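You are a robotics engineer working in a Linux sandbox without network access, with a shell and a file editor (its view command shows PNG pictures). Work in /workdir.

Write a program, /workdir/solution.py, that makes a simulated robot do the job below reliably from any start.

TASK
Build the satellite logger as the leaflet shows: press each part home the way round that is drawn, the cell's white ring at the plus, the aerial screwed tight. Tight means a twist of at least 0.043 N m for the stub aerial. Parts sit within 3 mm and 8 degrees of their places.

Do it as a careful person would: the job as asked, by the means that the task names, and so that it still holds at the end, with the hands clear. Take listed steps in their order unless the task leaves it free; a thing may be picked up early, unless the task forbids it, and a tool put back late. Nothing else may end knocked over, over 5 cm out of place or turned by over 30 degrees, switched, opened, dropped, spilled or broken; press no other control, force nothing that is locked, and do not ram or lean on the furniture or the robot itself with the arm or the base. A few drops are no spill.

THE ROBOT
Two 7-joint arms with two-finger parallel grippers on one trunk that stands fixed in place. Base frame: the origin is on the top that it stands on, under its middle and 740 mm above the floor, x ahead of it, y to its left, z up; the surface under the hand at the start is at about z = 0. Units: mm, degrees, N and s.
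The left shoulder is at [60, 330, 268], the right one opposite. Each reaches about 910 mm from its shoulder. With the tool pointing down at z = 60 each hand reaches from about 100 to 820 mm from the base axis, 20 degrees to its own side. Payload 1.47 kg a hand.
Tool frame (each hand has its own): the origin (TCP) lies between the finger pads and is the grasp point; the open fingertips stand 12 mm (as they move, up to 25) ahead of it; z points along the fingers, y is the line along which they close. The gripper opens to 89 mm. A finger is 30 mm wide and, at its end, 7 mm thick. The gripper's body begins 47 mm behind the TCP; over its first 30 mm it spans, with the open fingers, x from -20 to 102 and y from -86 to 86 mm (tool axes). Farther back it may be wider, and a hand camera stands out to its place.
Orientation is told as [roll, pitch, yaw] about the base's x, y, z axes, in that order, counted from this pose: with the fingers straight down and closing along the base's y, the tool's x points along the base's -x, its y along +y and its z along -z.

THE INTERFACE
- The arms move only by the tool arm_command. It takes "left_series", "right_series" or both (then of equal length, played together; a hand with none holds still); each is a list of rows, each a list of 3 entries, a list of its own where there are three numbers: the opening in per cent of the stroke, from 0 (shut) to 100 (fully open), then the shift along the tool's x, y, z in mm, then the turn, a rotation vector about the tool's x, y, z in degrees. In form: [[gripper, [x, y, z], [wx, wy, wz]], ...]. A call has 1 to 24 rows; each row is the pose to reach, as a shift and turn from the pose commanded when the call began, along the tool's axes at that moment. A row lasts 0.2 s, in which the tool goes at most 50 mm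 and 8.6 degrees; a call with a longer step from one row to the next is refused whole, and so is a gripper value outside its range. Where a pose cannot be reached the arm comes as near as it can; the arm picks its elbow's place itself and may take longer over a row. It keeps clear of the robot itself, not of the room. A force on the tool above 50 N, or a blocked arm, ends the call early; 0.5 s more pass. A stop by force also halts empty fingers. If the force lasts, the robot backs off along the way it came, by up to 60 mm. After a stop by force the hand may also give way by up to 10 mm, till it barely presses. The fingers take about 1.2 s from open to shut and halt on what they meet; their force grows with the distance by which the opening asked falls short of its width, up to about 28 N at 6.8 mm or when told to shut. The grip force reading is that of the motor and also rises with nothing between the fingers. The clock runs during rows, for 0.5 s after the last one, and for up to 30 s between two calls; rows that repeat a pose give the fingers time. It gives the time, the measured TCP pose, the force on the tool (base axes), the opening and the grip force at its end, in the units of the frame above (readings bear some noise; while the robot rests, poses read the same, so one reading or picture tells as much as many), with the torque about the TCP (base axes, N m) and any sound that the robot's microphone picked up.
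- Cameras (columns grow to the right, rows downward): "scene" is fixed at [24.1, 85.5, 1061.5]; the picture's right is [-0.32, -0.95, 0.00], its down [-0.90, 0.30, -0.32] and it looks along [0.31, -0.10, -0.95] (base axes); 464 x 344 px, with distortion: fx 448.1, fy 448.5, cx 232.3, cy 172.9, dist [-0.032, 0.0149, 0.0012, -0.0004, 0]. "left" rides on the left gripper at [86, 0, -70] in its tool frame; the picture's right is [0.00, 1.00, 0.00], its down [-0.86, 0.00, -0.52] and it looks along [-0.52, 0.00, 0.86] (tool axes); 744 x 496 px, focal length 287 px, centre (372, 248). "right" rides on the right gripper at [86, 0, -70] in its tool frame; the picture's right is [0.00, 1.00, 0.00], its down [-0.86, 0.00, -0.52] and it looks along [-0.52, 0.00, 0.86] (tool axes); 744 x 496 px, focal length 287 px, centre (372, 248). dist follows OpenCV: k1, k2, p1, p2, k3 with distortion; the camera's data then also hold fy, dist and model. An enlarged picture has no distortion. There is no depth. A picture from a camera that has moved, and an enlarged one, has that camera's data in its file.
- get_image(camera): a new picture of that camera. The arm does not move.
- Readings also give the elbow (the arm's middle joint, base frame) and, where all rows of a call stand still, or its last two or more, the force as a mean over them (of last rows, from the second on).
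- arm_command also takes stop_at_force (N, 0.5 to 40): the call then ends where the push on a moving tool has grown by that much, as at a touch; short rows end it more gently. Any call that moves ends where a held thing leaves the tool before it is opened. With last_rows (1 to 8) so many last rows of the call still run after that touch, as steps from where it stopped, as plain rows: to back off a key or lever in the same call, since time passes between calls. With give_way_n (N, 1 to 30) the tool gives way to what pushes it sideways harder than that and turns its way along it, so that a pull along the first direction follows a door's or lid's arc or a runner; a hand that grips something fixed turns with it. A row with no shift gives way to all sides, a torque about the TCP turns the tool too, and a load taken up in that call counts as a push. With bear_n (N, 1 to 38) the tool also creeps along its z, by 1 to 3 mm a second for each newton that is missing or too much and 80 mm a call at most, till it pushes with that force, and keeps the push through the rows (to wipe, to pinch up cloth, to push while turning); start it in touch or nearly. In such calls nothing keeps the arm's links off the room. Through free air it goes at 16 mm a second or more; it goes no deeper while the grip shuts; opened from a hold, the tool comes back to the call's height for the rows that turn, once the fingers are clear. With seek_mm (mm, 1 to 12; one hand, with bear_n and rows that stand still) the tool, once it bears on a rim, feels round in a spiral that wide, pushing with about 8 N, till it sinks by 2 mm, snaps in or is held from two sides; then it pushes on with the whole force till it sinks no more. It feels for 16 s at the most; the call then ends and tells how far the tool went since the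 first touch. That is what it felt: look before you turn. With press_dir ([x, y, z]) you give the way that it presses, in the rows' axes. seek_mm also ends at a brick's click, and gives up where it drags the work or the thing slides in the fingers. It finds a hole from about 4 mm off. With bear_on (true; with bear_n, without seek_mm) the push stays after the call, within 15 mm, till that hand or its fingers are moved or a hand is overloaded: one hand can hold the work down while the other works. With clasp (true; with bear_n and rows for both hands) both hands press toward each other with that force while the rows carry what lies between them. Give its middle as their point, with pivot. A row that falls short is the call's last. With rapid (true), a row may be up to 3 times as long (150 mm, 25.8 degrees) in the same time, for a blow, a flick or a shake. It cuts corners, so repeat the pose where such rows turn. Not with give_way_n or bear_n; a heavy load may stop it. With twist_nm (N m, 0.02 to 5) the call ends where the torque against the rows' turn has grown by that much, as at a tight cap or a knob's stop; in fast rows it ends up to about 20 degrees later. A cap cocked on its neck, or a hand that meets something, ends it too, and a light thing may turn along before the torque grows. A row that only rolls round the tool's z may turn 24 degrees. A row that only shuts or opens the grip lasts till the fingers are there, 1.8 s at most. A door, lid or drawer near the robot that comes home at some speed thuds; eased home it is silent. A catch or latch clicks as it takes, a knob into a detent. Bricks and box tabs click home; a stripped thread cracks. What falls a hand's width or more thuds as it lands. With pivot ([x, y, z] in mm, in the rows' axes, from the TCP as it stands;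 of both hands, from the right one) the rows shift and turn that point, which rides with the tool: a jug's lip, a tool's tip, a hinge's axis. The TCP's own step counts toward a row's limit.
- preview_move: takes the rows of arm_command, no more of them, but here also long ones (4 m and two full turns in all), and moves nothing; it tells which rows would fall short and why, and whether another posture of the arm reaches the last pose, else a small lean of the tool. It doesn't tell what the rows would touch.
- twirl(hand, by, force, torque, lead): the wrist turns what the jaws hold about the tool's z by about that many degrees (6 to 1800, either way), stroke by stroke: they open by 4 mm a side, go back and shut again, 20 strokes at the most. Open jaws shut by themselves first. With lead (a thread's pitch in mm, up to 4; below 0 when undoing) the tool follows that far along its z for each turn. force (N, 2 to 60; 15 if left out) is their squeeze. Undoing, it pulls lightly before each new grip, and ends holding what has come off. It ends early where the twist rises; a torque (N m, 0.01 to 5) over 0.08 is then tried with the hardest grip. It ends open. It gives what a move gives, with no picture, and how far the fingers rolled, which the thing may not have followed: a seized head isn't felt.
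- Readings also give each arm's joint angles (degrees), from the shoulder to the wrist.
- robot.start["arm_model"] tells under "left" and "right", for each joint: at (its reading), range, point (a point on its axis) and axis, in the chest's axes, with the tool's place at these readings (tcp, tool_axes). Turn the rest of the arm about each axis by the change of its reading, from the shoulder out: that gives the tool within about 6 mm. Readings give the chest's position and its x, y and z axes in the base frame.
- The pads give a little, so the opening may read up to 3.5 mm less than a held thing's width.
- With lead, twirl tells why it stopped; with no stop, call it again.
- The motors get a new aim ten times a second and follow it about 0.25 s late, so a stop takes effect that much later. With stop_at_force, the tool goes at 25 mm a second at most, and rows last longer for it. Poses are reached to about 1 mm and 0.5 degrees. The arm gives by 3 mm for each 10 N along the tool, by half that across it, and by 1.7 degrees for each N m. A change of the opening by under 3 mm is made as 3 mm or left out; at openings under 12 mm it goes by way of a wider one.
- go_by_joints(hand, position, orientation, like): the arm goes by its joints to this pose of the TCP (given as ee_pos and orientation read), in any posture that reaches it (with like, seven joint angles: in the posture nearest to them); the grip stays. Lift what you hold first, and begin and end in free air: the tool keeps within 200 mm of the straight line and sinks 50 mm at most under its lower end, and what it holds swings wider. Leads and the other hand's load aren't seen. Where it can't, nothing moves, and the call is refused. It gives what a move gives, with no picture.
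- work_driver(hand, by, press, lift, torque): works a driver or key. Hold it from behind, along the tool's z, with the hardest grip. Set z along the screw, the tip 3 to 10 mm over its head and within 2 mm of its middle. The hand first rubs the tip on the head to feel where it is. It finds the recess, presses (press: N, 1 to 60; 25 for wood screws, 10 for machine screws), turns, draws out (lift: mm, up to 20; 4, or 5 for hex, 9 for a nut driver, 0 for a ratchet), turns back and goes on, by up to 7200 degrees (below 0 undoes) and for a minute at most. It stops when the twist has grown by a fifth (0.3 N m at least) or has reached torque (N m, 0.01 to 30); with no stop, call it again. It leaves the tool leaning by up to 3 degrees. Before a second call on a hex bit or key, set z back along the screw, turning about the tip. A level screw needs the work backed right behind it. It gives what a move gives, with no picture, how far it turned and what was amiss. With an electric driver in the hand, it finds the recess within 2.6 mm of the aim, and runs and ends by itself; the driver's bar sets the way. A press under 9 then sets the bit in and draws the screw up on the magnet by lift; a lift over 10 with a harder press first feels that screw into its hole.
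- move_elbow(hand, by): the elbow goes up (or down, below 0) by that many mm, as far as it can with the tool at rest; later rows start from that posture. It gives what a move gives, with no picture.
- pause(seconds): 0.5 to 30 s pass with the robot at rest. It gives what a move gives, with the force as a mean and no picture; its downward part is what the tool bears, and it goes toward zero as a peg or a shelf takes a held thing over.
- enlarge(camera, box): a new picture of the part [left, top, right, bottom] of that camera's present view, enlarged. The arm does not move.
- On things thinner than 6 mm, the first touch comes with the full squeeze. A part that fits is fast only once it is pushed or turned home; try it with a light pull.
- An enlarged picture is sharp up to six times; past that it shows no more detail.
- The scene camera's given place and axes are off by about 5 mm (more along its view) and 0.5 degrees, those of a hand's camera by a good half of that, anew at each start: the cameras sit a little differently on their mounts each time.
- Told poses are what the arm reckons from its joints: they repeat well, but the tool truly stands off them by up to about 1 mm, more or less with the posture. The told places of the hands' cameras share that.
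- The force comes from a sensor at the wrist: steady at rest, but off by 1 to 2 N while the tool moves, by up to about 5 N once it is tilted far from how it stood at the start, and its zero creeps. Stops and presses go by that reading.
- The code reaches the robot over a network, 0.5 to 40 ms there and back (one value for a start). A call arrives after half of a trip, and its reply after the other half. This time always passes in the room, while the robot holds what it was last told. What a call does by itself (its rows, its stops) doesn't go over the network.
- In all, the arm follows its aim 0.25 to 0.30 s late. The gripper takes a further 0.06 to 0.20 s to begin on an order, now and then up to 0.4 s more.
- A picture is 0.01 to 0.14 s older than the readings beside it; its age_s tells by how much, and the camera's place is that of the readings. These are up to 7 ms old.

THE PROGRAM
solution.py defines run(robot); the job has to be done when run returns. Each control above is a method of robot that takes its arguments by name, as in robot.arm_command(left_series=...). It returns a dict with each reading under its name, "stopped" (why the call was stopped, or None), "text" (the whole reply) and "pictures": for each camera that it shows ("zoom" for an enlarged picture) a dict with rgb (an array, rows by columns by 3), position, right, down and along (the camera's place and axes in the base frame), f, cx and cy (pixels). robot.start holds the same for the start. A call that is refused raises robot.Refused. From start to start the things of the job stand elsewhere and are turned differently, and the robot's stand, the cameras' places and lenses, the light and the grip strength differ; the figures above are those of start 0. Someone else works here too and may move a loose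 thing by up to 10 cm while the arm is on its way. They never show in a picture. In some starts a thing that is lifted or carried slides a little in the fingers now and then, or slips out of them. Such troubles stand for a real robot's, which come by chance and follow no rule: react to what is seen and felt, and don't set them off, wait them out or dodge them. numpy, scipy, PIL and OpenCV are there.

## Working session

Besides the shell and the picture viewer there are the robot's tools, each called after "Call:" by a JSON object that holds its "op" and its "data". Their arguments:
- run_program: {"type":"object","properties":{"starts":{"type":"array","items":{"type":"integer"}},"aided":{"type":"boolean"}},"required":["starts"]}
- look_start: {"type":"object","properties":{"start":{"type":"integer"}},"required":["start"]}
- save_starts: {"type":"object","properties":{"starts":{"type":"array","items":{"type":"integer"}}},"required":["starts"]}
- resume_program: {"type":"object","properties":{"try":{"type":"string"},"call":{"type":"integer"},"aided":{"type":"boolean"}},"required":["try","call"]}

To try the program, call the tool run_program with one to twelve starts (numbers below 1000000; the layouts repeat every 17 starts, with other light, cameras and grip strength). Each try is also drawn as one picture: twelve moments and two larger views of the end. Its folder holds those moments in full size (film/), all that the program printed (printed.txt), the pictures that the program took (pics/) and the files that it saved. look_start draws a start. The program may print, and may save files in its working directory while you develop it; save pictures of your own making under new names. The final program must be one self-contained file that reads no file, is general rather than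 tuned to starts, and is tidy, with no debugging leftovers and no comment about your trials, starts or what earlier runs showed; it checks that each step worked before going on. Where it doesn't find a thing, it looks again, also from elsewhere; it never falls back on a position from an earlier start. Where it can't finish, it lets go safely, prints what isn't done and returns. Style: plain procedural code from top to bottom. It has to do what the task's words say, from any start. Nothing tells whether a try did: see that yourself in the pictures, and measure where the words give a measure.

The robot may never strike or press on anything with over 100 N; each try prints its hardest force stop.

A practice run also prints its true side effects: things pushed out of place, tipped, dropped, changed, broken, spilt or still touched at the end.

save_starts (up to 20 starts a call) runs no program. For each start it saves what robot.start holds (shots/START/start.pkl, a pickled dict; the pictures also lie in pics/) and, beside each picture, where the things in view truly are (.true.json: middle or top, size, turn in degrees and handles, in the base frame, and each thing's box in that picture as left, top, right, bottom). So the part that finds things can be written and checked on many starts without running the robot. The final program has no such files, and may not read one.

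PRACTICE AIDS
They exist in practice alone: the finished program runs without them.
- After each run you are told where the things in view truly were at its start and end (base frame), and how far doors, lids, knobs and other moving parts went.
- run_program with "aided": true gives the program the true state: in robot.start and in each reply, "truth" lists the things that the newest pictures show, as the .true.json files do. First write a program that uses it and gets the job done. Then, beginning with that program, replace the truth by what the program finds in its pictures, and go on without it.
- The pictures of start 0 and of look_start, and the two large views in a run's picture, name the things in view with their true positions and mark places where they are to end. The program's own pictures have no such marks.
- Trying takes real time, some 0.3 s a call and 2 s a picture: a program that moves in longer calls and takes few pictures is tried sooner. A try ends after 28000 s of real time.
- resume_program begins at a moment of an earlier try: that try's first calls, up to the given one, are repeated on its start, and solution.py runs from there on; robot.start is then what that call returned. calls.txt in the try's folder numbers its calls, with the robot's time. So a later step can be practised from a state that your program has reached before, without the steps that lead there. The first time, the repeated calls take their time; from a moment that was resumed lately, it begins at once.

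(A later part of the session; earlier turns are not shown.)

```bash
cd /workdir; ls dev tmp runs; head -c 6000 runs/013_start0/printed.txt
```

```text
dev:
base.py
carr.py
close.py
data.py
grip.py
kin.py
leaf.py
models.py
mot0.py
off.py
sheet.py
t1.py
t2.py
t3.py
t4.py
t5.py
t6.py
t7.py
vis.py

runs:
002_start0
003_start0
004_start0
005_start0
006_start0
007_start0
008_start0
009_start12
009_start7
010_start0
010_start1
010_start10
010_start14
010_start16
010_start2
010_start4
010_start7
011_start0
012_start0
013_start0

tmp:
a.png
b.png
c.png
c1.pkl
c1.py
c2.pkl
c2.py
c3.py
c4.pkl
c4.py
cal.py
handeye.pkl
k.py
mk7.py
o0.txt
o1.txt
p0.py
p1.py
p2.py
p3.py
p4.py
p5.py
p5_0.pkl
p5_1.pkl
r0.py
r1.py
r2.py
r3.py
r4.py
s0.py
sc0.png
sc1.png
radio pre [-0.44 -0.48 -0.04  0.07  0.01 -0.02] 0.9342054394159864
None
p [272.5 291.   37.6] f [-0.2, 0.4, 0.0] w 22.1
 hand [ 1.02 -0.46 -0.62 -1.23  2.83 -0.83] 0.801039961694293
 seat [-0.06 -0.35  0.16 -0.09  0.01 -0.02] 0.8541526118789289
 goal [ 316.2  -133.28   62.69] p [ 315.7 -133.8   72.8] f [-0.3, 0.4, 0.1] w 22.1
 touch p [ 315.4 -133.2   70.8] f [-1.8, 1.8, 1.0] w 22.1 t: 31.1 | 
 seek p [ 315.1 -131.8   66.6] f [-0.5, 0.4, 0.4] w 22.1 t: 37.6 | 
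 bear p [ 315.6 -132.5   62.4] f [-10.5, 18.6, 33.3] w 22.1 t: 40.2 | heard: snap
t: 40.2
left_ee_pos: [315.6, -132.5, 62.4]
left_orientation: [5.5, 0.9, -179.6]
left_wrist_force: [-10.5, 18.6, 33.3]
left_mean force: [-9.08, 16.17, 28.47]
left_wrist_torque: [0.49, 0.22, -0.02]
left_width: 22.1
left_grasp_force: 27.8
left_joint angles: [58.7, 21.6, 1.9, 119.9, 2.2, 33.3, 59.0]
left_elbow: [139.9, 195.1, 521.1]
right_ee_pos: [289.9, -479.5, 300.0]
right_orientation: [0.0, 0.2, -90.0]
right_wrist_force: [0.2, 0.2, -0.1]
right_mean force: [0.17, 0.14, -0.09]
right_wrist_torque: [-0.02, 0.03, -0.01]
right_width: 88.8
right_grasp_force: 0.0
right_joint angles: [-34.7, -40.8, 1.1, 139.8, 0.9, 81.1, -124.0]
right_elbow: [-63.9, -243.1, 524.1]
left joints allow a turn about the tool's z of: [280.0, -150.0]
chest position: [0.0, 0.1, 268.0]
chest axes: [[1.0, 0.0, 0.0003], [0.0, 1.0, -0.0001], [-0.0003, 0.0001, 1.0]]
heard: snap
 rest p [ 315.7 -132.6   62.4] f [-10.5, 18.5, 33.3] w 22.1
  up p [ 315.7 -132.6   62.4] f [-8.5, 16.7, 30.7] w 22.1
  up p [ 315.7 -132.7   62.4] f [-8.4, 16.4, 30.7] w 22.1
  up p [ 315.8 -132.7   62.4] f [-7.5, 14.6, 26.8] w 22.1
 end [-0.24  0.2   1.61 -0.2  -1.99  0.26] 0.9113315392511447
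sensor pre [ 1.16  0.19 -0.02 -0.01  0.02 -0.31] 0.7926198852737206
None
p [333.2 105.5  41.6] f [-0.1, 0.3, 0.5] w 22.1
 hand [-0.27  0.46 -1.18 -0.32  0.78  0.02] 0.6554607442891092
 seat [ 1.08  0.22  0.16 -0.07  0.02 -0.02] 0.654924123982436
 goal [322.51 -90.61  63.26] p [322.3 -90.7  73.7] f [-0.1, 0.0, 0.2] w 22.1
 touch p [321.8 -89.1  70.1] f [-1.9, 3.4, 2.4] w 22.1 t: 70.4 | 
 seek p [319.7 -88.   66.5] f [-0.6, -0.1, 0.3] w 22.1 t: 86.4 | 
 bear p [320.6 -90.4  58.9] f [-11.7, 15.4, 35.5] w 21.4 t: 88.9 | heard: snap
 rest p [320.6 -90.4  58.9] f [-11.6, 15.3, 35.6] w 21.4
  up p [320.7 -90.5  58.9] f [-11.2, 14.4, 33.7] w 21.4
  up p [320.8 -90.6  58.9] f [-10.6, 13.4, 31.6] w 21.4
  up p [320.8 -90.6  58.9] f [-9.9, 12.6, 29.5] w 21.4
 end [-0.06 -0.18  1.28  2.07  0.29  0.11] 0.7721480650733418
display pre [ 1.24  0.74 -0.02 -0.1  -0.03 -0.07] 0.8606658265578849
None
p [253.8 175.6  40.6] f [-1.1, 0.5, 0.4] w 33.3
 hand [-0.6   0.33 -1.02  0.4   0.8   0.01] 0.5761998800383868
 seat [ 1.54  0.16 -0.08 -0.04  0.03 -0.01] 0.9197909816500481
 goal [271.67 -49.83  61.87] p [271.9 -49.6  71.6] f [0.0, 0.2, 0.4] w 33.3
 touch p [271.9 -49.6  69.3] f [0.0, 0.1, 0.4] w 33.3 t: 121.6 | 
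 seek p [270.  -47.3  65.4] f [-0.3, 0.7, 0.6] w 33.3 t: 134.4 | 
 bear p [270.2 -49.7  57.1] f [-9.1, 13.0, 33.5] w 33.3 t: 136.9 | heard: snap
 rest p [270.2 -49.7  57.1] f [-9.1, 12.9, 33.4] w 33.3
  up p [270.3 -49.8  57.1] f [-7.2, 10.3, 30.6] w 33.3
  up p [270.3 -49.8  57. ] f [-6.7, 9.3, 28.2] w 33.3
  up p [270.3 -49.8  57. ] f [-6.1, 8.7, 25.9] w 33.3
 end [-0.01  0.2   1.06  0.27  0.71  0.76] 0.5967727577712009
memory pre [ 0.55 -0.32  0.06 -0.06  0.06 -0.39] 0.8923407762721108
None
p [149.4  -5.4  28.6] f [-0.1, 0.3, 0.7] w 30.0
 hand [-0.08  0.82 -0.51 -0.72  0.35 -0.09] 0.8015746405009959
 seat [ 1.38  0.15  0.17 -0.01  0.02  0.01] 0.9712435854897798
 goal [268.08  10.22  61.52] p [268.1  11.2  72.1] f [0.0, 0.2, 0.1] w 30.0
 touch p [268.4  11.1  69.4] f [-0.1, 0.4, 0.5] w 30.0 t: 167.9 | 
 seek p [265.3  12.7  66.4] f [-0.3, 0.1, 0.6] w 30.0 t: 179.2 | 
 bear p [265.7  11.4  59.9] f [-9.7, 12.0, 34.4] w 29.7 t: 181.8 | heard: snap
 rest p [265.7  11.4  59.8] f [-9.6, 11.9, 34.3] w 29.7
  up p [265.8  11.3  59.8] f [-9.0, 11.0, 32.1] w 29.7
  up p [265.8  11.3  59.8] f [-8.4, 10.1, 29.7] w 29.7
  up p [265.8  11.2  59.8] f [-7.9, 9.0, 27.0] w 29.7
 end [-0.08 -0.01  1.37  1.17  0.52 -0.03] 0.7834511791385514
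```

```bash
cd /workdir/dev; cat kin.py; cat mot0.py; cat models.py
```

```text
import numpy as np
import cv2
from types import SimpleNamespace
from scipy.fft import irfft2, next_fast_len, rfft2
from scipy.ndimage import gaussian_filter
from scipy.optimize import least_squares
from scipy.spatial import ConvexHull
from scipy.spatial.transform import Rotation

HANDS = ("left", "right")
SIDE = {"left": 1, "right": -1}
W = SimpleNamespace()


def frame(position=(0, 0, 0), rotation=None):
    T = np.eye(4)
    T[:3, 3] = position
    if rotation is not None:
        T[:3, :3] = rotation
    return T


def turn(axis, degrees):
    """Rotation matrix about "x", "y" or "z"."""
    return Rotation.from_euler(axis, degrees, degrees=True).as_matrix()


def apply(T, points):
    return np.asarray(points, float) @ T[:3, :3].T + T[:3, 3]


def shifted(T, shift):
    return frame(T[:3, 3] + shift, T[:3, :3])


def nudge(T, step):
    """T moved in its own axes by three shifts (mm) and a rotation vector (rad)."""
    return T @ frame(step[:3], Rotation.from_rotvec(step[3:]).as_matrix())


def step_between(A, B):
    D = np.linalg.inv(A) @ B
    return np.r_[D[:3, 3], Rotation.from_matrix(D[:3, :3]).as_rotvec()]


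def angle_between(a, b):
    return np.degrees(np.arctan2(np.linalg.norm(np.cross(a, b)), np.dot(a, b)))


UP = np.array([0.0, 0.0, 1.0])
DOWN = np.diag([-1.0, 1.0, -1.0])


def pointing_down(position, yaw):
    return frame(position, turn("z", yaw) @ DOWN)


def call(name, **arguments):
    reply = getattr(W.robot, name)(**arguments)
    W.readings.update(reply)
    return reply


def tool(hand):
    angles = W.readings[hand + "_orientation"]
    return frame(W.readings[hand + "_ee_pos"], turn("xyz", angles) @ DOWN)


def joints(hand):
    return np.array(W.readings[hand + "_joint angles"], float)


def forward(hand, q):
    """Tool pose and Jacobian at these joint angles."""
    model = W.robot.start["arm_model"][hand]
    T = frame(W.robot.start["chest position"])
    points, axes = [], []
    for point, axis, change in zip(model["point"], model["axis"], np.radians(q - model["at"])):
        points.append(apply(T, point))
        axes.append(T[:3, :3] @ axis)
        R = cv2.Rodrigues(np.array(axis) / np.linalg.norm(axis) * change)[0]
        T = T @ frame(point - R @ point, R)
    u, _, vt = np.linalg.svd(np.array(model["tool_axes"]).T)
    T = T @ frame(model["tcp"], u @ vt)
    return T, np.hstack([np.cross(axes, T[:3, 3] - points), axes]).T


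def inverse(hand, T, q):
    """Joint angles for a tool pose with the elbow up, found from q; None if out of reach."""
    q = np.array(q, float)
    scale = np.array([1, 1, 1, 300, 300, 300])
    for _ in range(40):
        now, J = forward(hand, q)
        spin = cv2.Rodrigues(T[:3, :3] @ now[:3, :3].T)[0].ravel()
        error = np.r_[np.r_[T[:3, 3] - now[:3, 3], spin] * scale, -np.radians(q[2]) * 300]
        if np.linalg.norm(error) < 0.5:
            return q
        J = np.vstack([J * scale[:, None], np.eye(7)[2] * 300])
        step = np.degrees(np.linalg.solve(J.T @ J + 100 * np.eye(7), J.T @ error))
        q += step * min(1, 25 / np.abs(step).max())
    return None


def bearing(hand, position):
    return np.degrees(np.arctan2(position[1] - 330 * SIDE[hand], position[0] - 60))


def posture(hand, T):
    """The natural joint angles for a tool pose; None if out of reach."""
    azimuth = bearing(hand, T[:3, 3])
    level = Rotation.align_vectors([[0, 0, -1]], [T[:3, 2]])[0].as_matrix() @ T[:3, 0]
    wrist = SIDE[hand] * (np.degrees(np.arctan2(level[1], level[0])) - azimuth)
    q = inverse(hand, T, [-SIDE[hand] * azimuth, 0, 0, 120, 0, 60, wrist])
    if q is not None:
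        q[6] = (q[6] + 180) % 360 - 180
    return q


def row(start, T, grip):
    step = step_between(start, T)
    return [float(grip), step[:3].tolist(), np.degrees(step[3:]).tolist()]


def follow(hand, poses, stride=45.0, **options):
    path, last = [], tool(hand)
    for T in poses:
        step = step_between(last, T)
        count = int(max(np.linalg.norm(step[:3]) / stride, np.degrees(np.linalg.norm(step[3:])) / 7.5)) + 1
        path += [nudge(last, step * (k + 1) / count) for k in range(count)]
        last = T
    for first in range(0, len(path), 20):
        rows = [row(tool(hand), T, W.grip[hand]) for T in path[first:first + 20]]
        reply = call("arm_command", **{hand + "_series": rows}, **options)
        if reply["stopped"]:
            return reply["stopped"]
    return None


def lean_and_yaw(T):
    lean = Rotation.align_vectors([T[:3, 2]], [[0, 0, -1]])[0]
    x = lean.inv().apply(T[:3, 0])
    return lean.as_rotvec(), np.degrees(np.arctan2(-x[1], -x[0]))


def across(hand, A, wrist_a, B, wrist_b):
    """Poses on the straight line from A to B, turning the way round that the wrist joint allows."""
    (lean_a, yaw_a), (lean_b, yaw_b) = lean_and_yaw(A), lean_and_yaw(B)
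    yaw_a -= bearing(hand, A[:3, 3])
    yaw_b -= bearing(hand, B[:3, 3])
    yaw_b += 360 * round((yaw_a + SIDE[hand] * (wrist_b - wrist_a) - yaw_b) / 360)
    count = int(max(np.linalg.norm(B[:3, 3] - A[:3, 3]) / 40, np.hypot(yaw_b - yaw_a, np.degrees(np.linalg.norm(lean_b - lean_a))) / 6)) + 1
    poses = []
    for t in np.linspace(0, 1, count + 1)[1:]:
        position = A[:3, 3] + t * (B[:3, 3] - A[:3, 3])
        lean = Rotation.from_rotvec(lean_a + t * (lean_b - lean_a)).as_matrix()
        poses.append(frame(position, lean @ turn("z", yaw_a + t * (yaw_b - yaw_a) + bearing(hand, position)) @ DOWN))
    return poses


def go(hand, T):
    return follow(hand, across(hand, tool(hand), joints(hand)[6], T, posture(hand, T)[6]))


CAMERA = frame([86, 0, -70], np.array([[0, -0.8562, -0.5166], [1, 0, 0], [0, -0.5166, 0.8562]]))


def shoot(hand, point=None, half=45):
    if point is None:
        p = call("get_image", camera=hand)["pictures"][hand]
    else:
        x, y, z = apply(np.linalg.inv(tool(hand) @ CAMERA), point)
        h = np.clip(half * 287.3 / z, 42, 248)
        left = np.clip(372 + 287.3 * x / z - 1.5 * h, 0, 744 - 3 * h)
        top = np.clip(248 + 287.3 * y / z - h, 0, 496 - 2 * h)
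        p = call("enlarge", camera=hand, box=[int(left), int(top), int(left + 3 * h), int(top + 2 * h)])["pictures"]["zoom"]
    p = dict(p); p['hand'] = hand; p['tool'] = tool(hand); p['width'] = W.readings[hand + '_width']
    return p


# ---------------------------------------------------------------- the kit

MAT_SIZE = (280, 780)
MAT_TOP = 8.0
BOARD_TOP = 31.5
SOCKET_TOP = 9.1
# module: its place on the carrier, the size of its circuit board and the size of its socket
MODULES = {"receiver": (-30, 23, 28, 34, 23.8, 9.4), "controller": (-82, 25, 21, 52, 9.4, 44.2),
           "radio": (66, 7, 22, 32, 9.4, 26.4), "sensor": (20, 13, 17.8, 22, 16.2, 9.4),
           "display": (-22, -39, 35.3, 33.4, 28.9, 9.4), "memory": (-82, -43, 24, 30, 21.3, 9.4),
           "charger": (82, -45, 19.7, 24.3, 18.7, 9.4), "encoder": (32, -41, 22, 30, 9.4, 21.3)}


def carrier_solids():
    solids = [box("navy", 0, 0, 250, 158, -1.6, -0.03, "olive")]
    for x, y, width, depth, socket_width, socket_depth in MODULES.values():
        width, depth = np.ceil([width, depth]) + 1.7
        solids.append(box("white", x, y, socket_width, socket_depth, 0, SOCKET_TOP))
        for s in (-0.5, 0.5):
            solids += [box("silk", x + s * width, y, 0.7, depth, -0.03, 0.03), box("silk", x, y + s * depth, width, 0.7, -0.03, 0.03)]
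    solids += [box("green", x, 65, 19.5, 12.7, 0, SOCKET_TOP) for x in (-112, -66)]
    solids += [box("gold", 104, 21, 9.8, 9.8, 0, 7), rod("gold", 104, 21, 6.4, 7, 13.5), box("grey", 42, 59, 72.6, 25, 0, 2.5)]
    for s in (-1, 1):
        solids.append(box("grey", 42 + 35.4 * s, 59, 1.8, 25, 2.5, 19))
        solids += [box("grey", 42 + 26.2 * s, 59 + y, 16.6, 1.5, 2.5, 14.7) for y in (-11.7, 11.7)]
    return solids


def module_solids(name, colour, fittings, thickness=1.6):
    _, _, width, depth, socket_width, socket_depth = MODULES[name]
    return [box(colour, 0, 0, width, depth, 0, thickness, "olive"),
            box("black", 0, 0, socket_width - 4.2, socket_depth - 4.2, -8.3, 0)] + fittings


def part_solids():
    return {
        "terminal": [box("green", 0, 0, 16.9, 12.8, 0, 12.9), box("green", 0, 0, 15.1, 8, -7.5, 0)],
        "cell": [rod("purple", 0, 0, 18.4, -32.2, 24.5), rod("cream", 0, 0, 18.4, 24.5, 31.8)],
        "receiver": module_solids("receiver", "cream", [
            box("black", 0, 2, 22, 22, 1.6, 4, "mirror"), box("cream", 0, 2, 18, 18, 4, 8, "black")]),
        "controller": module_solids("controller", "teal", [
            box("metal", 0, 24.1, 8.2, 6.7, 1.1, 4), rod("black", 0, -1.7, 7, 1.1, 2)], 1.1),
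        "radio": module_solids("radio", "red", [box("metal", 0, 4.5, 16, 18, 1.6, 4.5, "red")]),
        "sensor": module_solids("sensor", "brown", [
            box("gold", 7.6, 5.2, 2.4, 10, 1.6, 1.7), box("gold", -7.6, -4.6, 2.4, 10, 1.6, 1.7),
            box("gold", 3.2, 7.7, 3.4, 3.4, 1.6, 1.7), box("gold", -3.4, 9.3, 3, 1.5, 1.6, 1.7),
            box("gold", -3, -4.3, 1.5, 3, 1.6, 1.7)]),
        "display": module_solids("display", "blue", [
            box("black", 0, -0.6, 34.2, 23.5, 0.9, 2.7), box("olive", 0.3, -14, 12.5, 3.4, 0.9, 1.5)], 0.9),
        "memory": module_solids("memory", "purple", [
            box("metal", 0, 5, 15, 15, 1.6, 3.6, "purple"), box("black", 0, -7, 6, 3.5, 1.6, 2.8),
            box("black", 0, 13.7, 11, 2.4, 1.6, 2.8)]),
        "charger": module_solids("charger", "teal", [
            box("metal", 0, -9.2, 6.6, 5.7, 1.6, 4.2), box("black", 4.3, 4.7, 3.6, 5, 1.6, 3)]),
        "encoder": module_solids("encoder", "yellow", [
            box("metal", 0, 0, 12, 13, 1.6, 7.6), rod("metal", 0, 0, 9.5, 7.6, 11), rod("metal", 0, 0, 6, 11, 23),
            box("black", 0, 10.5, 13, 4.8, 1.6, 5.5)]),
        "knob": [rod("mirror", 0, 0, 15.5, 0, 15.9), rod("black", 0, 0, 13.6, 15.9, 16)],
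        "aerial": [rod("gold", 0, 0, 12, 0, 8), rod("black", 0, 0, 12, 8, 26), rod("black", 0, 0, 12, 26, 52.5, taper=0.65)]}
```

```bash
cd /workdir/dev; cat vis.py; cat t7.py
```

```text
# ---------------------------------------------------------------- solid models

def box(colour, x, y, width, depth, low, high, rim=None, sides=4, taper=1.0):
    """An upright box; rim is the colour of its sides where that differs."""
    return SimpleNamespace(colour=colour, rim=rim or colour, sides=sides, taper=taper,
                           middle=np.array([x, y, (low + high) / 2]), half=np.array([width, depth, high - low]) / 2)


def rod(colour, x, y, diameter, low, high, rim=None, taper=1.0):
    return box(colour, x, y, diameter, diameter, low, high, rim, 24, taper)


def corners_of(solid):
    """The lower and the upper corners of a solid."""
    angles = np.arange(solid.sides) * 2 * np.pi / solid.sides
    ring = np.array([[1, -1], [1, 1], [-1, 1], [-1, -1]]) if solid.sides == 4 else np.c_[np.cos(angles), np.sin(angles)]
    return [solid.middle + solid.half * np.c_[ring * scale, np.full(solid.sides, z)] for scale, z in ((1, -1), (solid.taper, 1))]


def unit(vectors):
    return vectors / (np.linalg.norm(vectors, axis=-1, keepdims=True) + 1e-12)


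def spread(length, spacing):
    count = max(1, int(round(length / spacing)))
    return (np.arange(count) + 0.5) / count


def build(solids, spacing):
    """A model: the planes of each solid, and sample points along the edges and on the faces.

    An edge row holds the point, the direction, the normals of both faces and their colour numbers.
    A face row holds the point, the normal, the area and the colour number.
    """
    planes, edges, faces = [], [], []
    for index, solid in enumerate(solids):
        cap, rim, height = 2 * index, 2 * index + 1, 2 * solid.half[2]
        lower, upper = corners_of(solid)
        normals = unit(np.cross(np.roll(lower, -1, axis=0) - lower, upper - lower))
        planes.append((np.vstack([normals, UP, -UP]), np.r_[(normals * lower).sum(1), upper[0, 2], -lower[0, 2]] - 0.01))
        for k, normal in enumerate(normals):
            following = (k + 1) % solid.sides
            for ring, out in ((upper, UP), (lower, -UP)):
                run = ring[following] - ring[k]
                edges += [np.r_[ring[k] + t * run, unit(run), normal, out, rim, cap] for t in spread(np.linalg.norm(run), spacing)]
            if height > 1:
                rise, length = upper[k] - lower[k], np.linalg.norm(run)
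                edges += [np.r_[lower[k] + t * rise, unit(rise), normal, normals[k - 1], rim, rim] for t in spread(height, spacing)]
                spots = [lower[k] + t * rise + s * run * (1 + t * (solid.taper - 1))
                         for s in spread(length, 2 * spacing) for t in spread(height, 2 * spacing)]
                faces += [np.r_[spot, normal, length * height / len(spots), rim] for spot in spots]
        xs, ys = (2 * spread(2 * half, 2 * spacing) - 1 for half in solid.half[:2])
        for scale, z in ((1, -1), (solid.taper, 1)):
            area = 4 * solid.half[0] * solid.half[1] * scale ** 2 / len(xs) / len(ys)
            faces += [np.r_[solid.middle + solid.half * (x * scale, y * scale, z), z * UP, area, cap]
                      for x in xs for y in ys if solid.sides == 4 or np.hypot(x, y) < 1]
    corners = np.vstack([ring for solid in solids for ring in corners_of(solid)])
    model = SimpleNamespace(solids=solids, planes=planes, edges=np.array(edges), faces=np.array(faces),
                            colours=np.array([(solid.colour, solid.rim) for solid in solids]).ravel(),
                            hull=corners[ConvexHull(corners).vertices])
    model.faces = model.faces[~hidden(model, model.faces[:, :3], model.faces[:, :3] + 0.3 * model.faces[:, 3:6])]
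    return model


def hidden(model, points, eye):
    """Which of the points a solid of the model hides from the eye."""
    result = np.zeros(len(points), bool)
    for normal, offset in model.planes:
        rate = (eye - points) @ normal.T
        rate[np.abs(rate) < 1e-9] = 1e-9
        t = (offset - points @ normal.T) / rate
        enter = np.where(rate < 0, t, 0).max(1).clip(0)
        result |= np.where(rate > 0, t, 1).min(1).clip(None, 1) > enter
    return result


# ---------------------------------------------------------------- pictures

def project(view, points):
    """Array positions (column, row) and depths of points in the base frame."""
    local = (points - view.pose[:3, 3]) @ view.pose[:3, :3]
    depth = np.maximum(local[..., 2], 1e-3)
    return view.f * local[..., :2] / depth[..., None] + view.centre, depth


def inside(view, pixels, margin=0):
    rows, columns = view.rgb.shape[:2]
    return (pixels >= margin).all(-1) & (pixels[..., 0] <= columns - 1 - margin) & (pixels[..., 1] <= rows - 1 - margin)


def sample(image, pixels, mode=cv2.INTER_LINEAR):
    return cv2.remap(image, pixels.astype(np.float32), None, mode, borderMode=cv2.BORDER_REPLICATE)


def blocked(view, points, blockers):
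    """Which of the points other things (pairs of model and pose) hide in the view."""
    result = np.zeros(len(points), bool)
    for model, T in blockers:
        back = np.linalg.inv(T)
        result |= hidden(model, apply(back, points), apply(back, view.pose[:3, 3]))
    return result


def edge_offsets(model, T, view, reach, blockers):
    """How far the picture's edges lie from the outlines of the model's colours, in mm across the view."""
    eye = apply(np.linalg.inv(T), view.pose[:3, 3])
    edges = model.edges
    first, second = (((eye - edges[:, :3]) * edges[:, k:k + 3]).sum(1) > 0 for k in (6, 9))
    colours = model.colours[edges[:, 12:14].astype(int)]
    pixels, depth = project(view, apply(T, edges[:, :3]))
    keep = (first != second) | (first & (colours[:, 0] != colours[:, 1]))
    keep &= inside(view, pixels, 3 + reach * view.f / np.median(depth))
    keep[keep] = ~hidden(model, edges[keep, :3], eye) & ~blocked(view, apply(T, edges[keep, :3]), view.blockers + blockers)
    if not keep.any():
        return None
    edges, second, colours = edges[keep], second[keep], np.where(second, colours[:, 1], colours[:, 0])[keep]
    normals = unit(np.cross(edges[:, 3:6], eye - edges[:, :3]))
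    outward = (normals * np.where(second[:, None], edges[:, 6:9], edges[:, 9:12])).sum(1)
    normals = (normals * np.sign(outward)[:, None]) @ T[:3, :3].T
    points, steps = apply(T, edges[:, :3]), np.linspace(-1.25, 1.25, 31) * reach
    lines = points[:, None] + steps[:, None] * normals[:, None]
    pixels = project(view, lines)[0]
    way = unit(pixels[:, -1:] - pixels[:, :1])
    slope = sample(view.slopes[0], pixels) * way[..., :1] + sample(view.slopes[1], pixels) * way[..., 1:]
    strength, fitting = np.sqrt((slope ** 2).mean(2)), np.ones(lines.shape[:2])
    for colour in set(colours):
        rows, aside = colours == colour, 0.6 * normals[colours == colour, None]
        if colour in SHADE:
            strength[rows] = (-SHADE[colour] * slope[rows].mean(2)).clip(0)
        else:
            fitting[rows] += (lookup(view, colour, lines[rows] - aside) - lookup(view, colour, lines[rows] + aside)).clip(-0.7)
    left, peak, right = strength[:, :-2], strength[:, 1:-1], strength[:, 2:]
    merit = np.sqrt(peak) * ((peak > left) & (peak >= right)) * (fitting * np.exp(-(steps / reach) ** 2))[:, 1:-1]
    rows, best = np.arange(len(edges)), merit.argmax(1)
    left, peak, right = left[rows, best], peak[rows, best], right[rows, best]
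    fine = (right - left) / np.maximum(2 * (2 * peak - left - right), 1e-6)
    offsets = steps[1:-1][best] + fine.clip(-0.5, 0.5) * (steps[1] - steps[0])
    weights = (merit.max(1) > 0) * peak ** 2 / (peak ** 2 + 9)
    return SimpleNamespace(edges=edges, points=points, normals=normals, offsets=offsets, weights=weights)


def moved(T, step, axes):
    """T shifted, and turned about its own origin, along the given axes."""
    return frame(T[:3, 3] + axes @ step[:3], Rotation.from_rotvec(axes @ step[3:6]).as_matrix() @ T[:3, :3])


def refine(model, T, views, reaches, freedom=(20, 20, 20, 30, 30, 30), axes=np.eye(3), blockers=(), prior=None):
    """Pose at which the model's outlines lie on the edges in the views, and the share of them that do.

    freedom is how far (mm, degrees) the pose is expected to differ from the prior along the axes.
    All outlines may also swell or shrink a little together, and each of several views may shift
    a little by itself, as the arm's readings do.
    """
    prior = T if prior is None else prior
    stiffness = 1 / np.r_[freedom[:3], np.radians(freedom[3:]), 0.06, [0.3 if len(views) > 1 else 1e-3] * 3 * len(views)] ** 2
    drift, share = np.zeros((len(views), 3)), 0.0
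    for reach in reaches:
        blocks, offsets, weights = [], [], []
        for k, view in enumerate(views):
            found = edge_offsets(model, shifted(T, drift[k]), view, reach, list(blockers))
            if found:
                block = np.zeros((len(found.offsets), len(stiffness)))
                block[:, :3] = found.normals @ axes
                block[:, 3:6] = np.cross(found.points - T[:3, 3], found.normals) @ axes
                block[:, 6] = 1
                block[:, 7 + 3 * k:10 + 3 * k] = found.normals
                blocks.append(block)
                offsets.append(found.offsets)
                weights.append(found.weights)
        if not blocks:
            return T, 0.0
        J, offsets, weights = np.vstack(blocks), np.concatenate(offsets), np.concatenate(weights)
        spin = Rotation.from_matrix(T[:3, :3] @ prior[:3, :3].T).as_rotvec()
        so_far = np.r_[(T[:3, 3] - prior[:3, 3]) @ axes, spin @ axes, 0, drift.ravel()]
        step = np.zeros(len(stiffness))
        for width in (0.7, 0.5, 0.35, 0.25, 0.25):
            w = weights / (1 + ((offsets - J @ step) / (width * reach)) ** 2) ** 2 / max(0.4, reach / 2) ** 2
            step = np.linalg.solve((J.T * w) @ J + np.diag(stiffness), (J.T * w) @ offsets - stiffness * so_far)
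        T, drift = moved(T, step, axes), drift + step[7:].reshape(-1, 3)
        share = float(np.mean(weights * (np.abs(offsets - J @ step) < 0.4 * reach)))
    return T, share


SHADE = {"white": 1, "silk": 1, "black": -1}
PALETTE = {"mat": (125, 145, 158), "table": (175, 171, 160), "navy": (8, 26, 48), "cloth": (35, 85, 135),
           "green": (35, 125, 55), "teal": (35, 122, 84), "red": (150, 18, 4), "purple": (90, 22, 122),
           "blue": (12, 72, 145), "yellow": (140, 110, 4), "gold": (210, 170, 40), "brown": (62, 52, 36),
           "black": (24, 19, 13), "olive": (85, 75, 30), "grey": (55, 48, 42), "metal": (200, 196, 188), "cream": (205, 195, 175), "white": (200, 195, 180)}


def colour_tables():
    """For each colour, how much (-1 to 1) a pixel value speaks for it: over the table, over either, over the mat."""
    density = {}
    for name, rgb in PALETTE.items():
        matt = name in ("mat", "table")
        shade, glare = np.meshgrid(np.linspace(0.3, 1.5, 49), np.r_[0, np.geomspace(0.002, 0.02 if matt else 0.35, 30)])
        weight = np.exp(-((shade - 0.95) / 0.45) ** 2) * np.where(glare == 0, 25, 1)
        pixels = 255 * ((shade[..., None] * rgb / 255) ** 2.2 + glare[..., None]).clip(0, 0.999) ** (1 / 2.2)
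        counts = np.histogramdd(pixels.reshape(-1, 3), 43, [(0, 258)] * 3, weights=weight.ravel())[0]
        density[name] = gaussian_filter(counts / counts.sum(), 0.9 if matt else 1.3).ravel()
    for name in ("teal", "brown", "blue"):
        density[name] = 0.65 * density[name] + 0.25 * density["metal"] + 0.05 * (density["gold"] + density["black"])
    density["olive"] = 0.8 * density["olive"] + 0.1 * (density["table"] + density["black"])
    density["mirror"] = (density["metal"] + density["mat"] + density["table"]) / 3
    anything = 1 / 43 ** 3
    floor = np.array([share * density["mat"] + (1 - share) * density["table"] for share in (0.02, 0.5, 0.98)])
    tables = {"floor": np.tanh(np.log((floor + 0.01 * anything) / (2 * anything + 0.5 * density["black"])))}
    for name, own in density.items():
        rest = 0.15 * anything + sum(0.08 * density[other] for other in ("black", "navy", "cloth") if other != name)
        rest = rest + (floor if name != "mat" else 0 * floor + density["table"] + anything)
        tables[name] = (own - rest) / (own + rest)
    return {name: table.astype(np.float32).ravel() for name, table in tables.items()}


TABLES = colour_tables()


def white_balance(images):
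    """Gains that bring the mat and the table in these images to their colours."""
    pixels = np.vstack([image[::6, ::6].reshape(-1, 3) for image in images]).astype(float)
    pixels = pixels[pixels.min(1) > 70]
    blueness = pixels[:, 2] / pixels[:, 0]
    nominal = np.where((blueness > 1.09)[:, None], PALETTE["mat"], PALETTE["table"])
    ratio = (nominal / pixels)[(blueness > 0.78) & (blueness < 1.6)]
    return np.median(ratio / ratio[:, 1:2], axis=0) * np.median(ratio[:, 1])


def make_view(picture, correction=np.eye(4), gain=1.0, mat=None, blockers=()):
    """A picture with its camera's corrected pose, its gradients and the colour bin of each pixel."""
    axes = np.c_[picture["right"], picture["down"], picture["along"]]
    told = frame(picture["position"], Rotation.from_matrix(axes).as_matrix())
    smooth = cv2.GaussianBlur(picture["rgb"].astype(np.float32), (0, 0), 0.9)
    view = SimpleNamespace(rgb=picture["rgb"], f=picture["f"], centre=np.array([picture["cx"], picture["cy"]]) - 0.5,
                           told=told, pose=told @ correction, blockers=list(blockers), maps={},
                           slopes=[cv2.Sobel(smooth, -1, dx, 1 - dx, scale=1 / 8) for dx in (1, 0)])
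    ground = 1
    if mat is not None:
        rows, columns = np.indices(smooth.shape[:2])
        rays = np.dstack([columns - view.centre[0], rows - view.centre[1], 0 * rows + view.f]) @ view.pose[:3, :3].T
        spots = view.pose[:3, 3] + rays * (view.pose[2, 3] - MAT_TOP / 2) / np.maximum(-rays[..., 2:], 1)
        ground = np.digitize(within_mat(mat, spots), (-6, 6))
    view.bins = ((smooth * gain).clip(0, 255) / 6).astype(np.int32) @ [43 * 43, 43, 1] + ground * 43 ** 3
    return view


def within_mat(mat, points):
    """How far (mm) the points lie inside the mat's outline."""
    return (np.array(MAT_SIZE) / 2 - np.abs(apply(np.linalg.inv(mat), points)[..., :2])).min(-1)


def likeness(view, colour):
    """Image of how much each pixel speaks for the colour."""
    if colour not in view.maps:
        view.maps[colour] = TABLES[colour][view.bins]
    return view.maps[colour]


def lookup(view, colour, points):
    """The likeness at the places of a 2-D array of points; 0 outside the picture."""
    pixels = project(view, points)[0].clip(-9, 2000).astype(np.float32)
    return cv2.remap(likeness(view, colour), pixels, None, cv2.INTER_LINEAR)


# ---------------------------------------------------------------- finding a model's pose

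def visible_faces(model, T, view):
    """For each colour, the model's face points that the view shows and the areas that they cover in it."""
    eye = apply(np.linalg.inv(T), view.pose[:3, 3])
    faces = model.faces[model.faces[:, 3:6] @ eye > 0]
    faces = faces[~hidden(model, faces[:, :3], eye) & ~blocked(view, apply(T, faces[:, :3]), view.blockers)]
    colours = model.colours[faces[:, 7].astype(int)]
    areas = faces[:, 6] * (faces[:, 3:6] @ eye) / np.linalg.norm(eye)
    return [(colour, faces[colours == colour], areas[colours == colour]) for colour in sorted(set(colours) & set(TABLES))]


def agreement(model, poses, views):
    """For each of some poses near the first, the area (mm2) of the model whose colours the views confirm."""
    poses, score = np.array(poses), np.zeros(len(poses))
    for view in views:
        sight = unit(np.einsum("kji,kj->ki", poses[:, :3, :3], view.pose[:3, 3] - poses[:, :3, 3]))
        for colour, faces, _ in visible_faces(model, poses[0], view):
            points = faces[:, :3] @ poses[:, :3, :3].transpose(0, 2, 1) + poses[:, None, :3, 3]
            score += (lookup(view, colour, points) * (sight @ faces[:, 3:6].T).clip(0)) @ faces[:, 6]
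    return score / len(views)


def search(model, views, place, rotations, lifts, cell, radius):
    """For each rotation, the best pose of the model standing within radius of a place; the best come first."""
    size = next_fast_len(int(2 * (radius + np.ptp(model.hull, axis=0).max() * 0.7) / cell), real=True)
    plane = place[2] + np.mean(lifts) + np.ptp(model.hull[:, 2]) / 2
    steps = ((np.arange(3 * size) - 1) / 3 - size // 2) * cell
    grid = np.dstack(np.broadcast_arrays(place[0] + steps[:, None], place[1] + steps[None], plane))
    spectra = [{colour: rfft2(cv2.resize(lookup(view, colour, grid), (size, size), interpolation=cv2.INTER_AREA))
                for colour in set(model.colours) & set(TABLES)} for view in views]
    waves = np.dstack(np.meshgrid(np.fft.fftfreq(size), np.fft.rfftfreq(size), indexing="ij"))
    rays = np.array([(place[0], place[1], plane) - view.pose[:3, 3] for view in views])
    parallax = np.array([[np.exp(-2j * np.pi * waves @ ray[:2] / ray[2] * lift / cell) for ray in rays] for lift in lifts])
    shifts = (np.arange(size) - size // 2) * cell
    outside = np.hypot(shifts[:, None], shifts[None]) > radius
    found = []
    for R in rotations:
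        hull = model.hull @ R.T
        T = frame(place - np.r_[hull[:, :2].mean(0), hull[:, 2].min()], R)
        products = np.zeros(parallax.shape[1:], complex)
        for product, view, spectrum in zip(products, views, spectra):
            eye = view.pose[:3, 3]
            for colour, faces, areas in visible_faces(model, T, view):
                ray = apply(T, faces[:, :3]) - eye
                cells = np.round((eye[:2] + ray[:, :2] * (plane - eye[2]) / ray[:, 2:] - place[:2]) / cell).astype(int) % size
                product += spectrum[colour] * rfft2(np.bincount(cells @ [size, 1], areas, size * size).reshape(size, size)).conj()
        scores = np.where(outside, -np.inf, irfft2((parallax * products).sum(1), (size, size)))
        k, i, j = np.unravel_index(scores.argmax(), scores.shape)
        found.append((scores.max() / len(views), shifted(T, [shifts[i], shifts[j], lifts[k]])))
    return sorted(found, key=lambda entry: -entry[0])


def polish(model, T, views, scatter, rounds=6):
    """The pose near T whose colours agree best, by rounds of random trials; scatter is in mm and degrees."""
    random, scatter = np.random.default_rng(0), np.r_[scatter[:3], np.radians(scatter[3:])]
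    for _ in range(rounds):
        steps = random.normal(size=(120, 6)) * scatter
        steps[0] = 0
        poses = np.tile(T, (len(steps), 1, 1))
        poses[:, :3, :3] = Rotation.from_rotvec(steps[:, 3:]).as_matrix() @ T[:3, :3]
        poses[:, :3, 3] += steps[:, :3]
        best = steps[np.argsort(-agreement(model, poses, views))[:12]]
        T, scatter = moved(T, best.mean(0), np.eye(3)), 0.3 * scatter + 0.7 * np.sqrt((best ** 2).mean(0))
    return T
import pickle
def gj(h,T):
    o=Rotation.from_matrix(T[:3,:3]@DOWN).as_euler('xyz',degrees=True)
    return call('go_by_joints',hand=h,position=T[:3,3].tolist(),orientation=o.tolist(),like=posture(h,T).tolist())
def grip(h,w):
    W.grip[h]=w/0.888; return call('arm_command',**{h+'_series':[[W.grip[h],[0,0,0],[0,0,0]]]*2})
def still(h,n=3,**o): return call('arm_command',**{h+'_series':[[W.grip[h],[0,0,0],[0,0,0]]]*n},**o)
def st(h): return 'p %s f %s w %.1f'%(np.round(tool(h)[:3,3],1),W.readings[h+'_wrist_force'],W.readings[h+'_width'])
def tip(w): return 12.6+np.sqrt(55**2-(w/2-8.9)**2)-42.04
def settle(h,T):
    follow(h,[T])
    for i in range(5):
        e=T[:3,3]-tool(h)[:3,3]
        if np.linalg.norm(e)<0.35: break
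        follow(h,[frame(tool(h)[:3,3]+e*0.6,tool(h)[:3,:3])])
def extra(r): return r['text'].split('\n')[0][:200]+' | '+' '.join(l for l in r['text'].split('\n') if 'sound' in l or 'hear' in l)
HE={'left':nudge(np.eye(4),np.array(@L@)),'right':nudge(np.eye(4),np.array(@R@))}
def run(robot):
    W.robot=robot; W.readings=dict(robot.start); W.grip={'left':100,'right':100}
    things=robot.start['truth']; out=[]; PS=part_solids(); CM=build(carrier_solids(),1.0)
    C=frame([309.2,-68.5,31.5],turn('z',-90.15)); mat=frame([338,-68,0])
    gj('right',pointing_down([290,-480,300],-90)); h='left'
    def view(p,half,bl=()):
        pic=shoot(h,p,half); out.append(pic); return make_view(pic,HE[h],np.array([1.14,1.16,1.19]),mat,bl)
    for n,yaw,off in (('radio',90,0),('sensor',0,1.0),('display',0,2.0),('memory',0,3)):
        t=[t for t in things if n in t['name']][0]; m=build(PS[n],0.7)
        P=frame(np.r_[t['centre'][:2],t['foot_top_z'][0]+8.3],turn('z',t['yaw'])); w=MODULES[n][2 if yaw else 3]
        Gs=[pointing_down([0,0,tip(w)-4.5],y) for y in (yaw,yaw+180)]; S=C@frame([*MODULES[n][:2],9.1])
        G=min(Gs,key=lambda G:max(abs(posture(h,P@G)[6]),abs(posture(h,S@G)[6])))
        grip(h,w+10); gj(h,shifted(P@G,[0,0,100])); follow(h,[shifted(P@G,[0,0,30])])
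        P2,sh=refine(m,P,[view(P[:3,3],30)],(2,2,1.5,1,0.6),freedom=(2,2,0.3,0.3,0.3,2)); print(n,'pre',step_between(P,P2)*[1,1,1,57,57,57],sh); P=P2
        settle(h,shifted(P@G,[0,0,8])); print(follow(h,[P@G],stride=4,stop_at_force=6)); grip(h,0); print(st(h))
        H=np.linalg.inv(tool(h))@P; follow(h,[shifted(tool(h),[0,0,90])]); gj(h,shifted(S@G,[0,0,70])); follow(h,[shifted(S@G,[0,0,16])])
        wd=W.readings[h+'_width']; F=build([box('black',0,s*(wd/2+6.5),31,13,tip(wd)-39,tip(wd)) for s in (-1,1)],5)
        v=view(apply(S,[0,0,10]),45,[(F,tool(h))]); P0=tool(h)@H
        P,sh=refine(m,P0,[v],(2,1.5,1,0.6,0.6),freedom=(3,1,3,2,8,2),axes=tool(h)[:3,:3]); print(' hand',step_between(P0,P)*[1,1,1,57,57,57],sh)
        C2,sh=refine(CM,C,[v],(1.5,1,0.6,0.6),freedom=(1,1,1,.1,.1,.1),blockers=[(m,P)]); S2=C2@frame([*MODULES[n][:2],9.1]); print(' seat',step_between(S,S2)*[1,1,1,57,57,57],sh)
        goal=S2@frame([off*0.7,off*0.7,0])@np.linalg.inv(P)@tool(h); settle(h,shifted(goal,[0,0,10.5])); print(' goal',goal[:3,3],st(h))
        r=call('arm_command',**{h+'_series':[[0,[0,0,z],[0,0,0]] for z in np.arange(0.7,14,0.7)]},stop_at_force=4); print(' touch',st(h),extra(r))
        r=still(h,6,bear_n=20,seek_mm=3); print(' seek',st(h),extra(r))
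        r=still(h,10,bear_n=36); print(' bear',st(h),extra(r))
        if n=='radio': print(r['text'])
        still(h); print(' rest',st(h))
        for k in range(3): follow(h,[shifted(tool(h),[0,0,1])]); still(h); print('  up',st(h))
        grip(h,w+8); follow(h,[shifted(tool(h),[0,0,20])]); v=view(S[:3,3],40)
        C2,sh=refine(CM,C,[v],(1.5,1,0.6,0.6),freedom=(1,1,1,.1,.1,.1),blockers=[(m,S2)]); S2=C2@frame([*MODULES[n][:2],9.1])
        P,sh=refine(m,S2,[v],(2,1.5,1,0.6,0.6),freedom=(1,1,3,2,2,2)); print(' end',step_between(S2,P)*[1,1,1,57,57,57],sh)
        follow(h,[shifted(tool(h),[0,0,60])])
    pickle.dump(out,open('ins.pkl','wb'))
```

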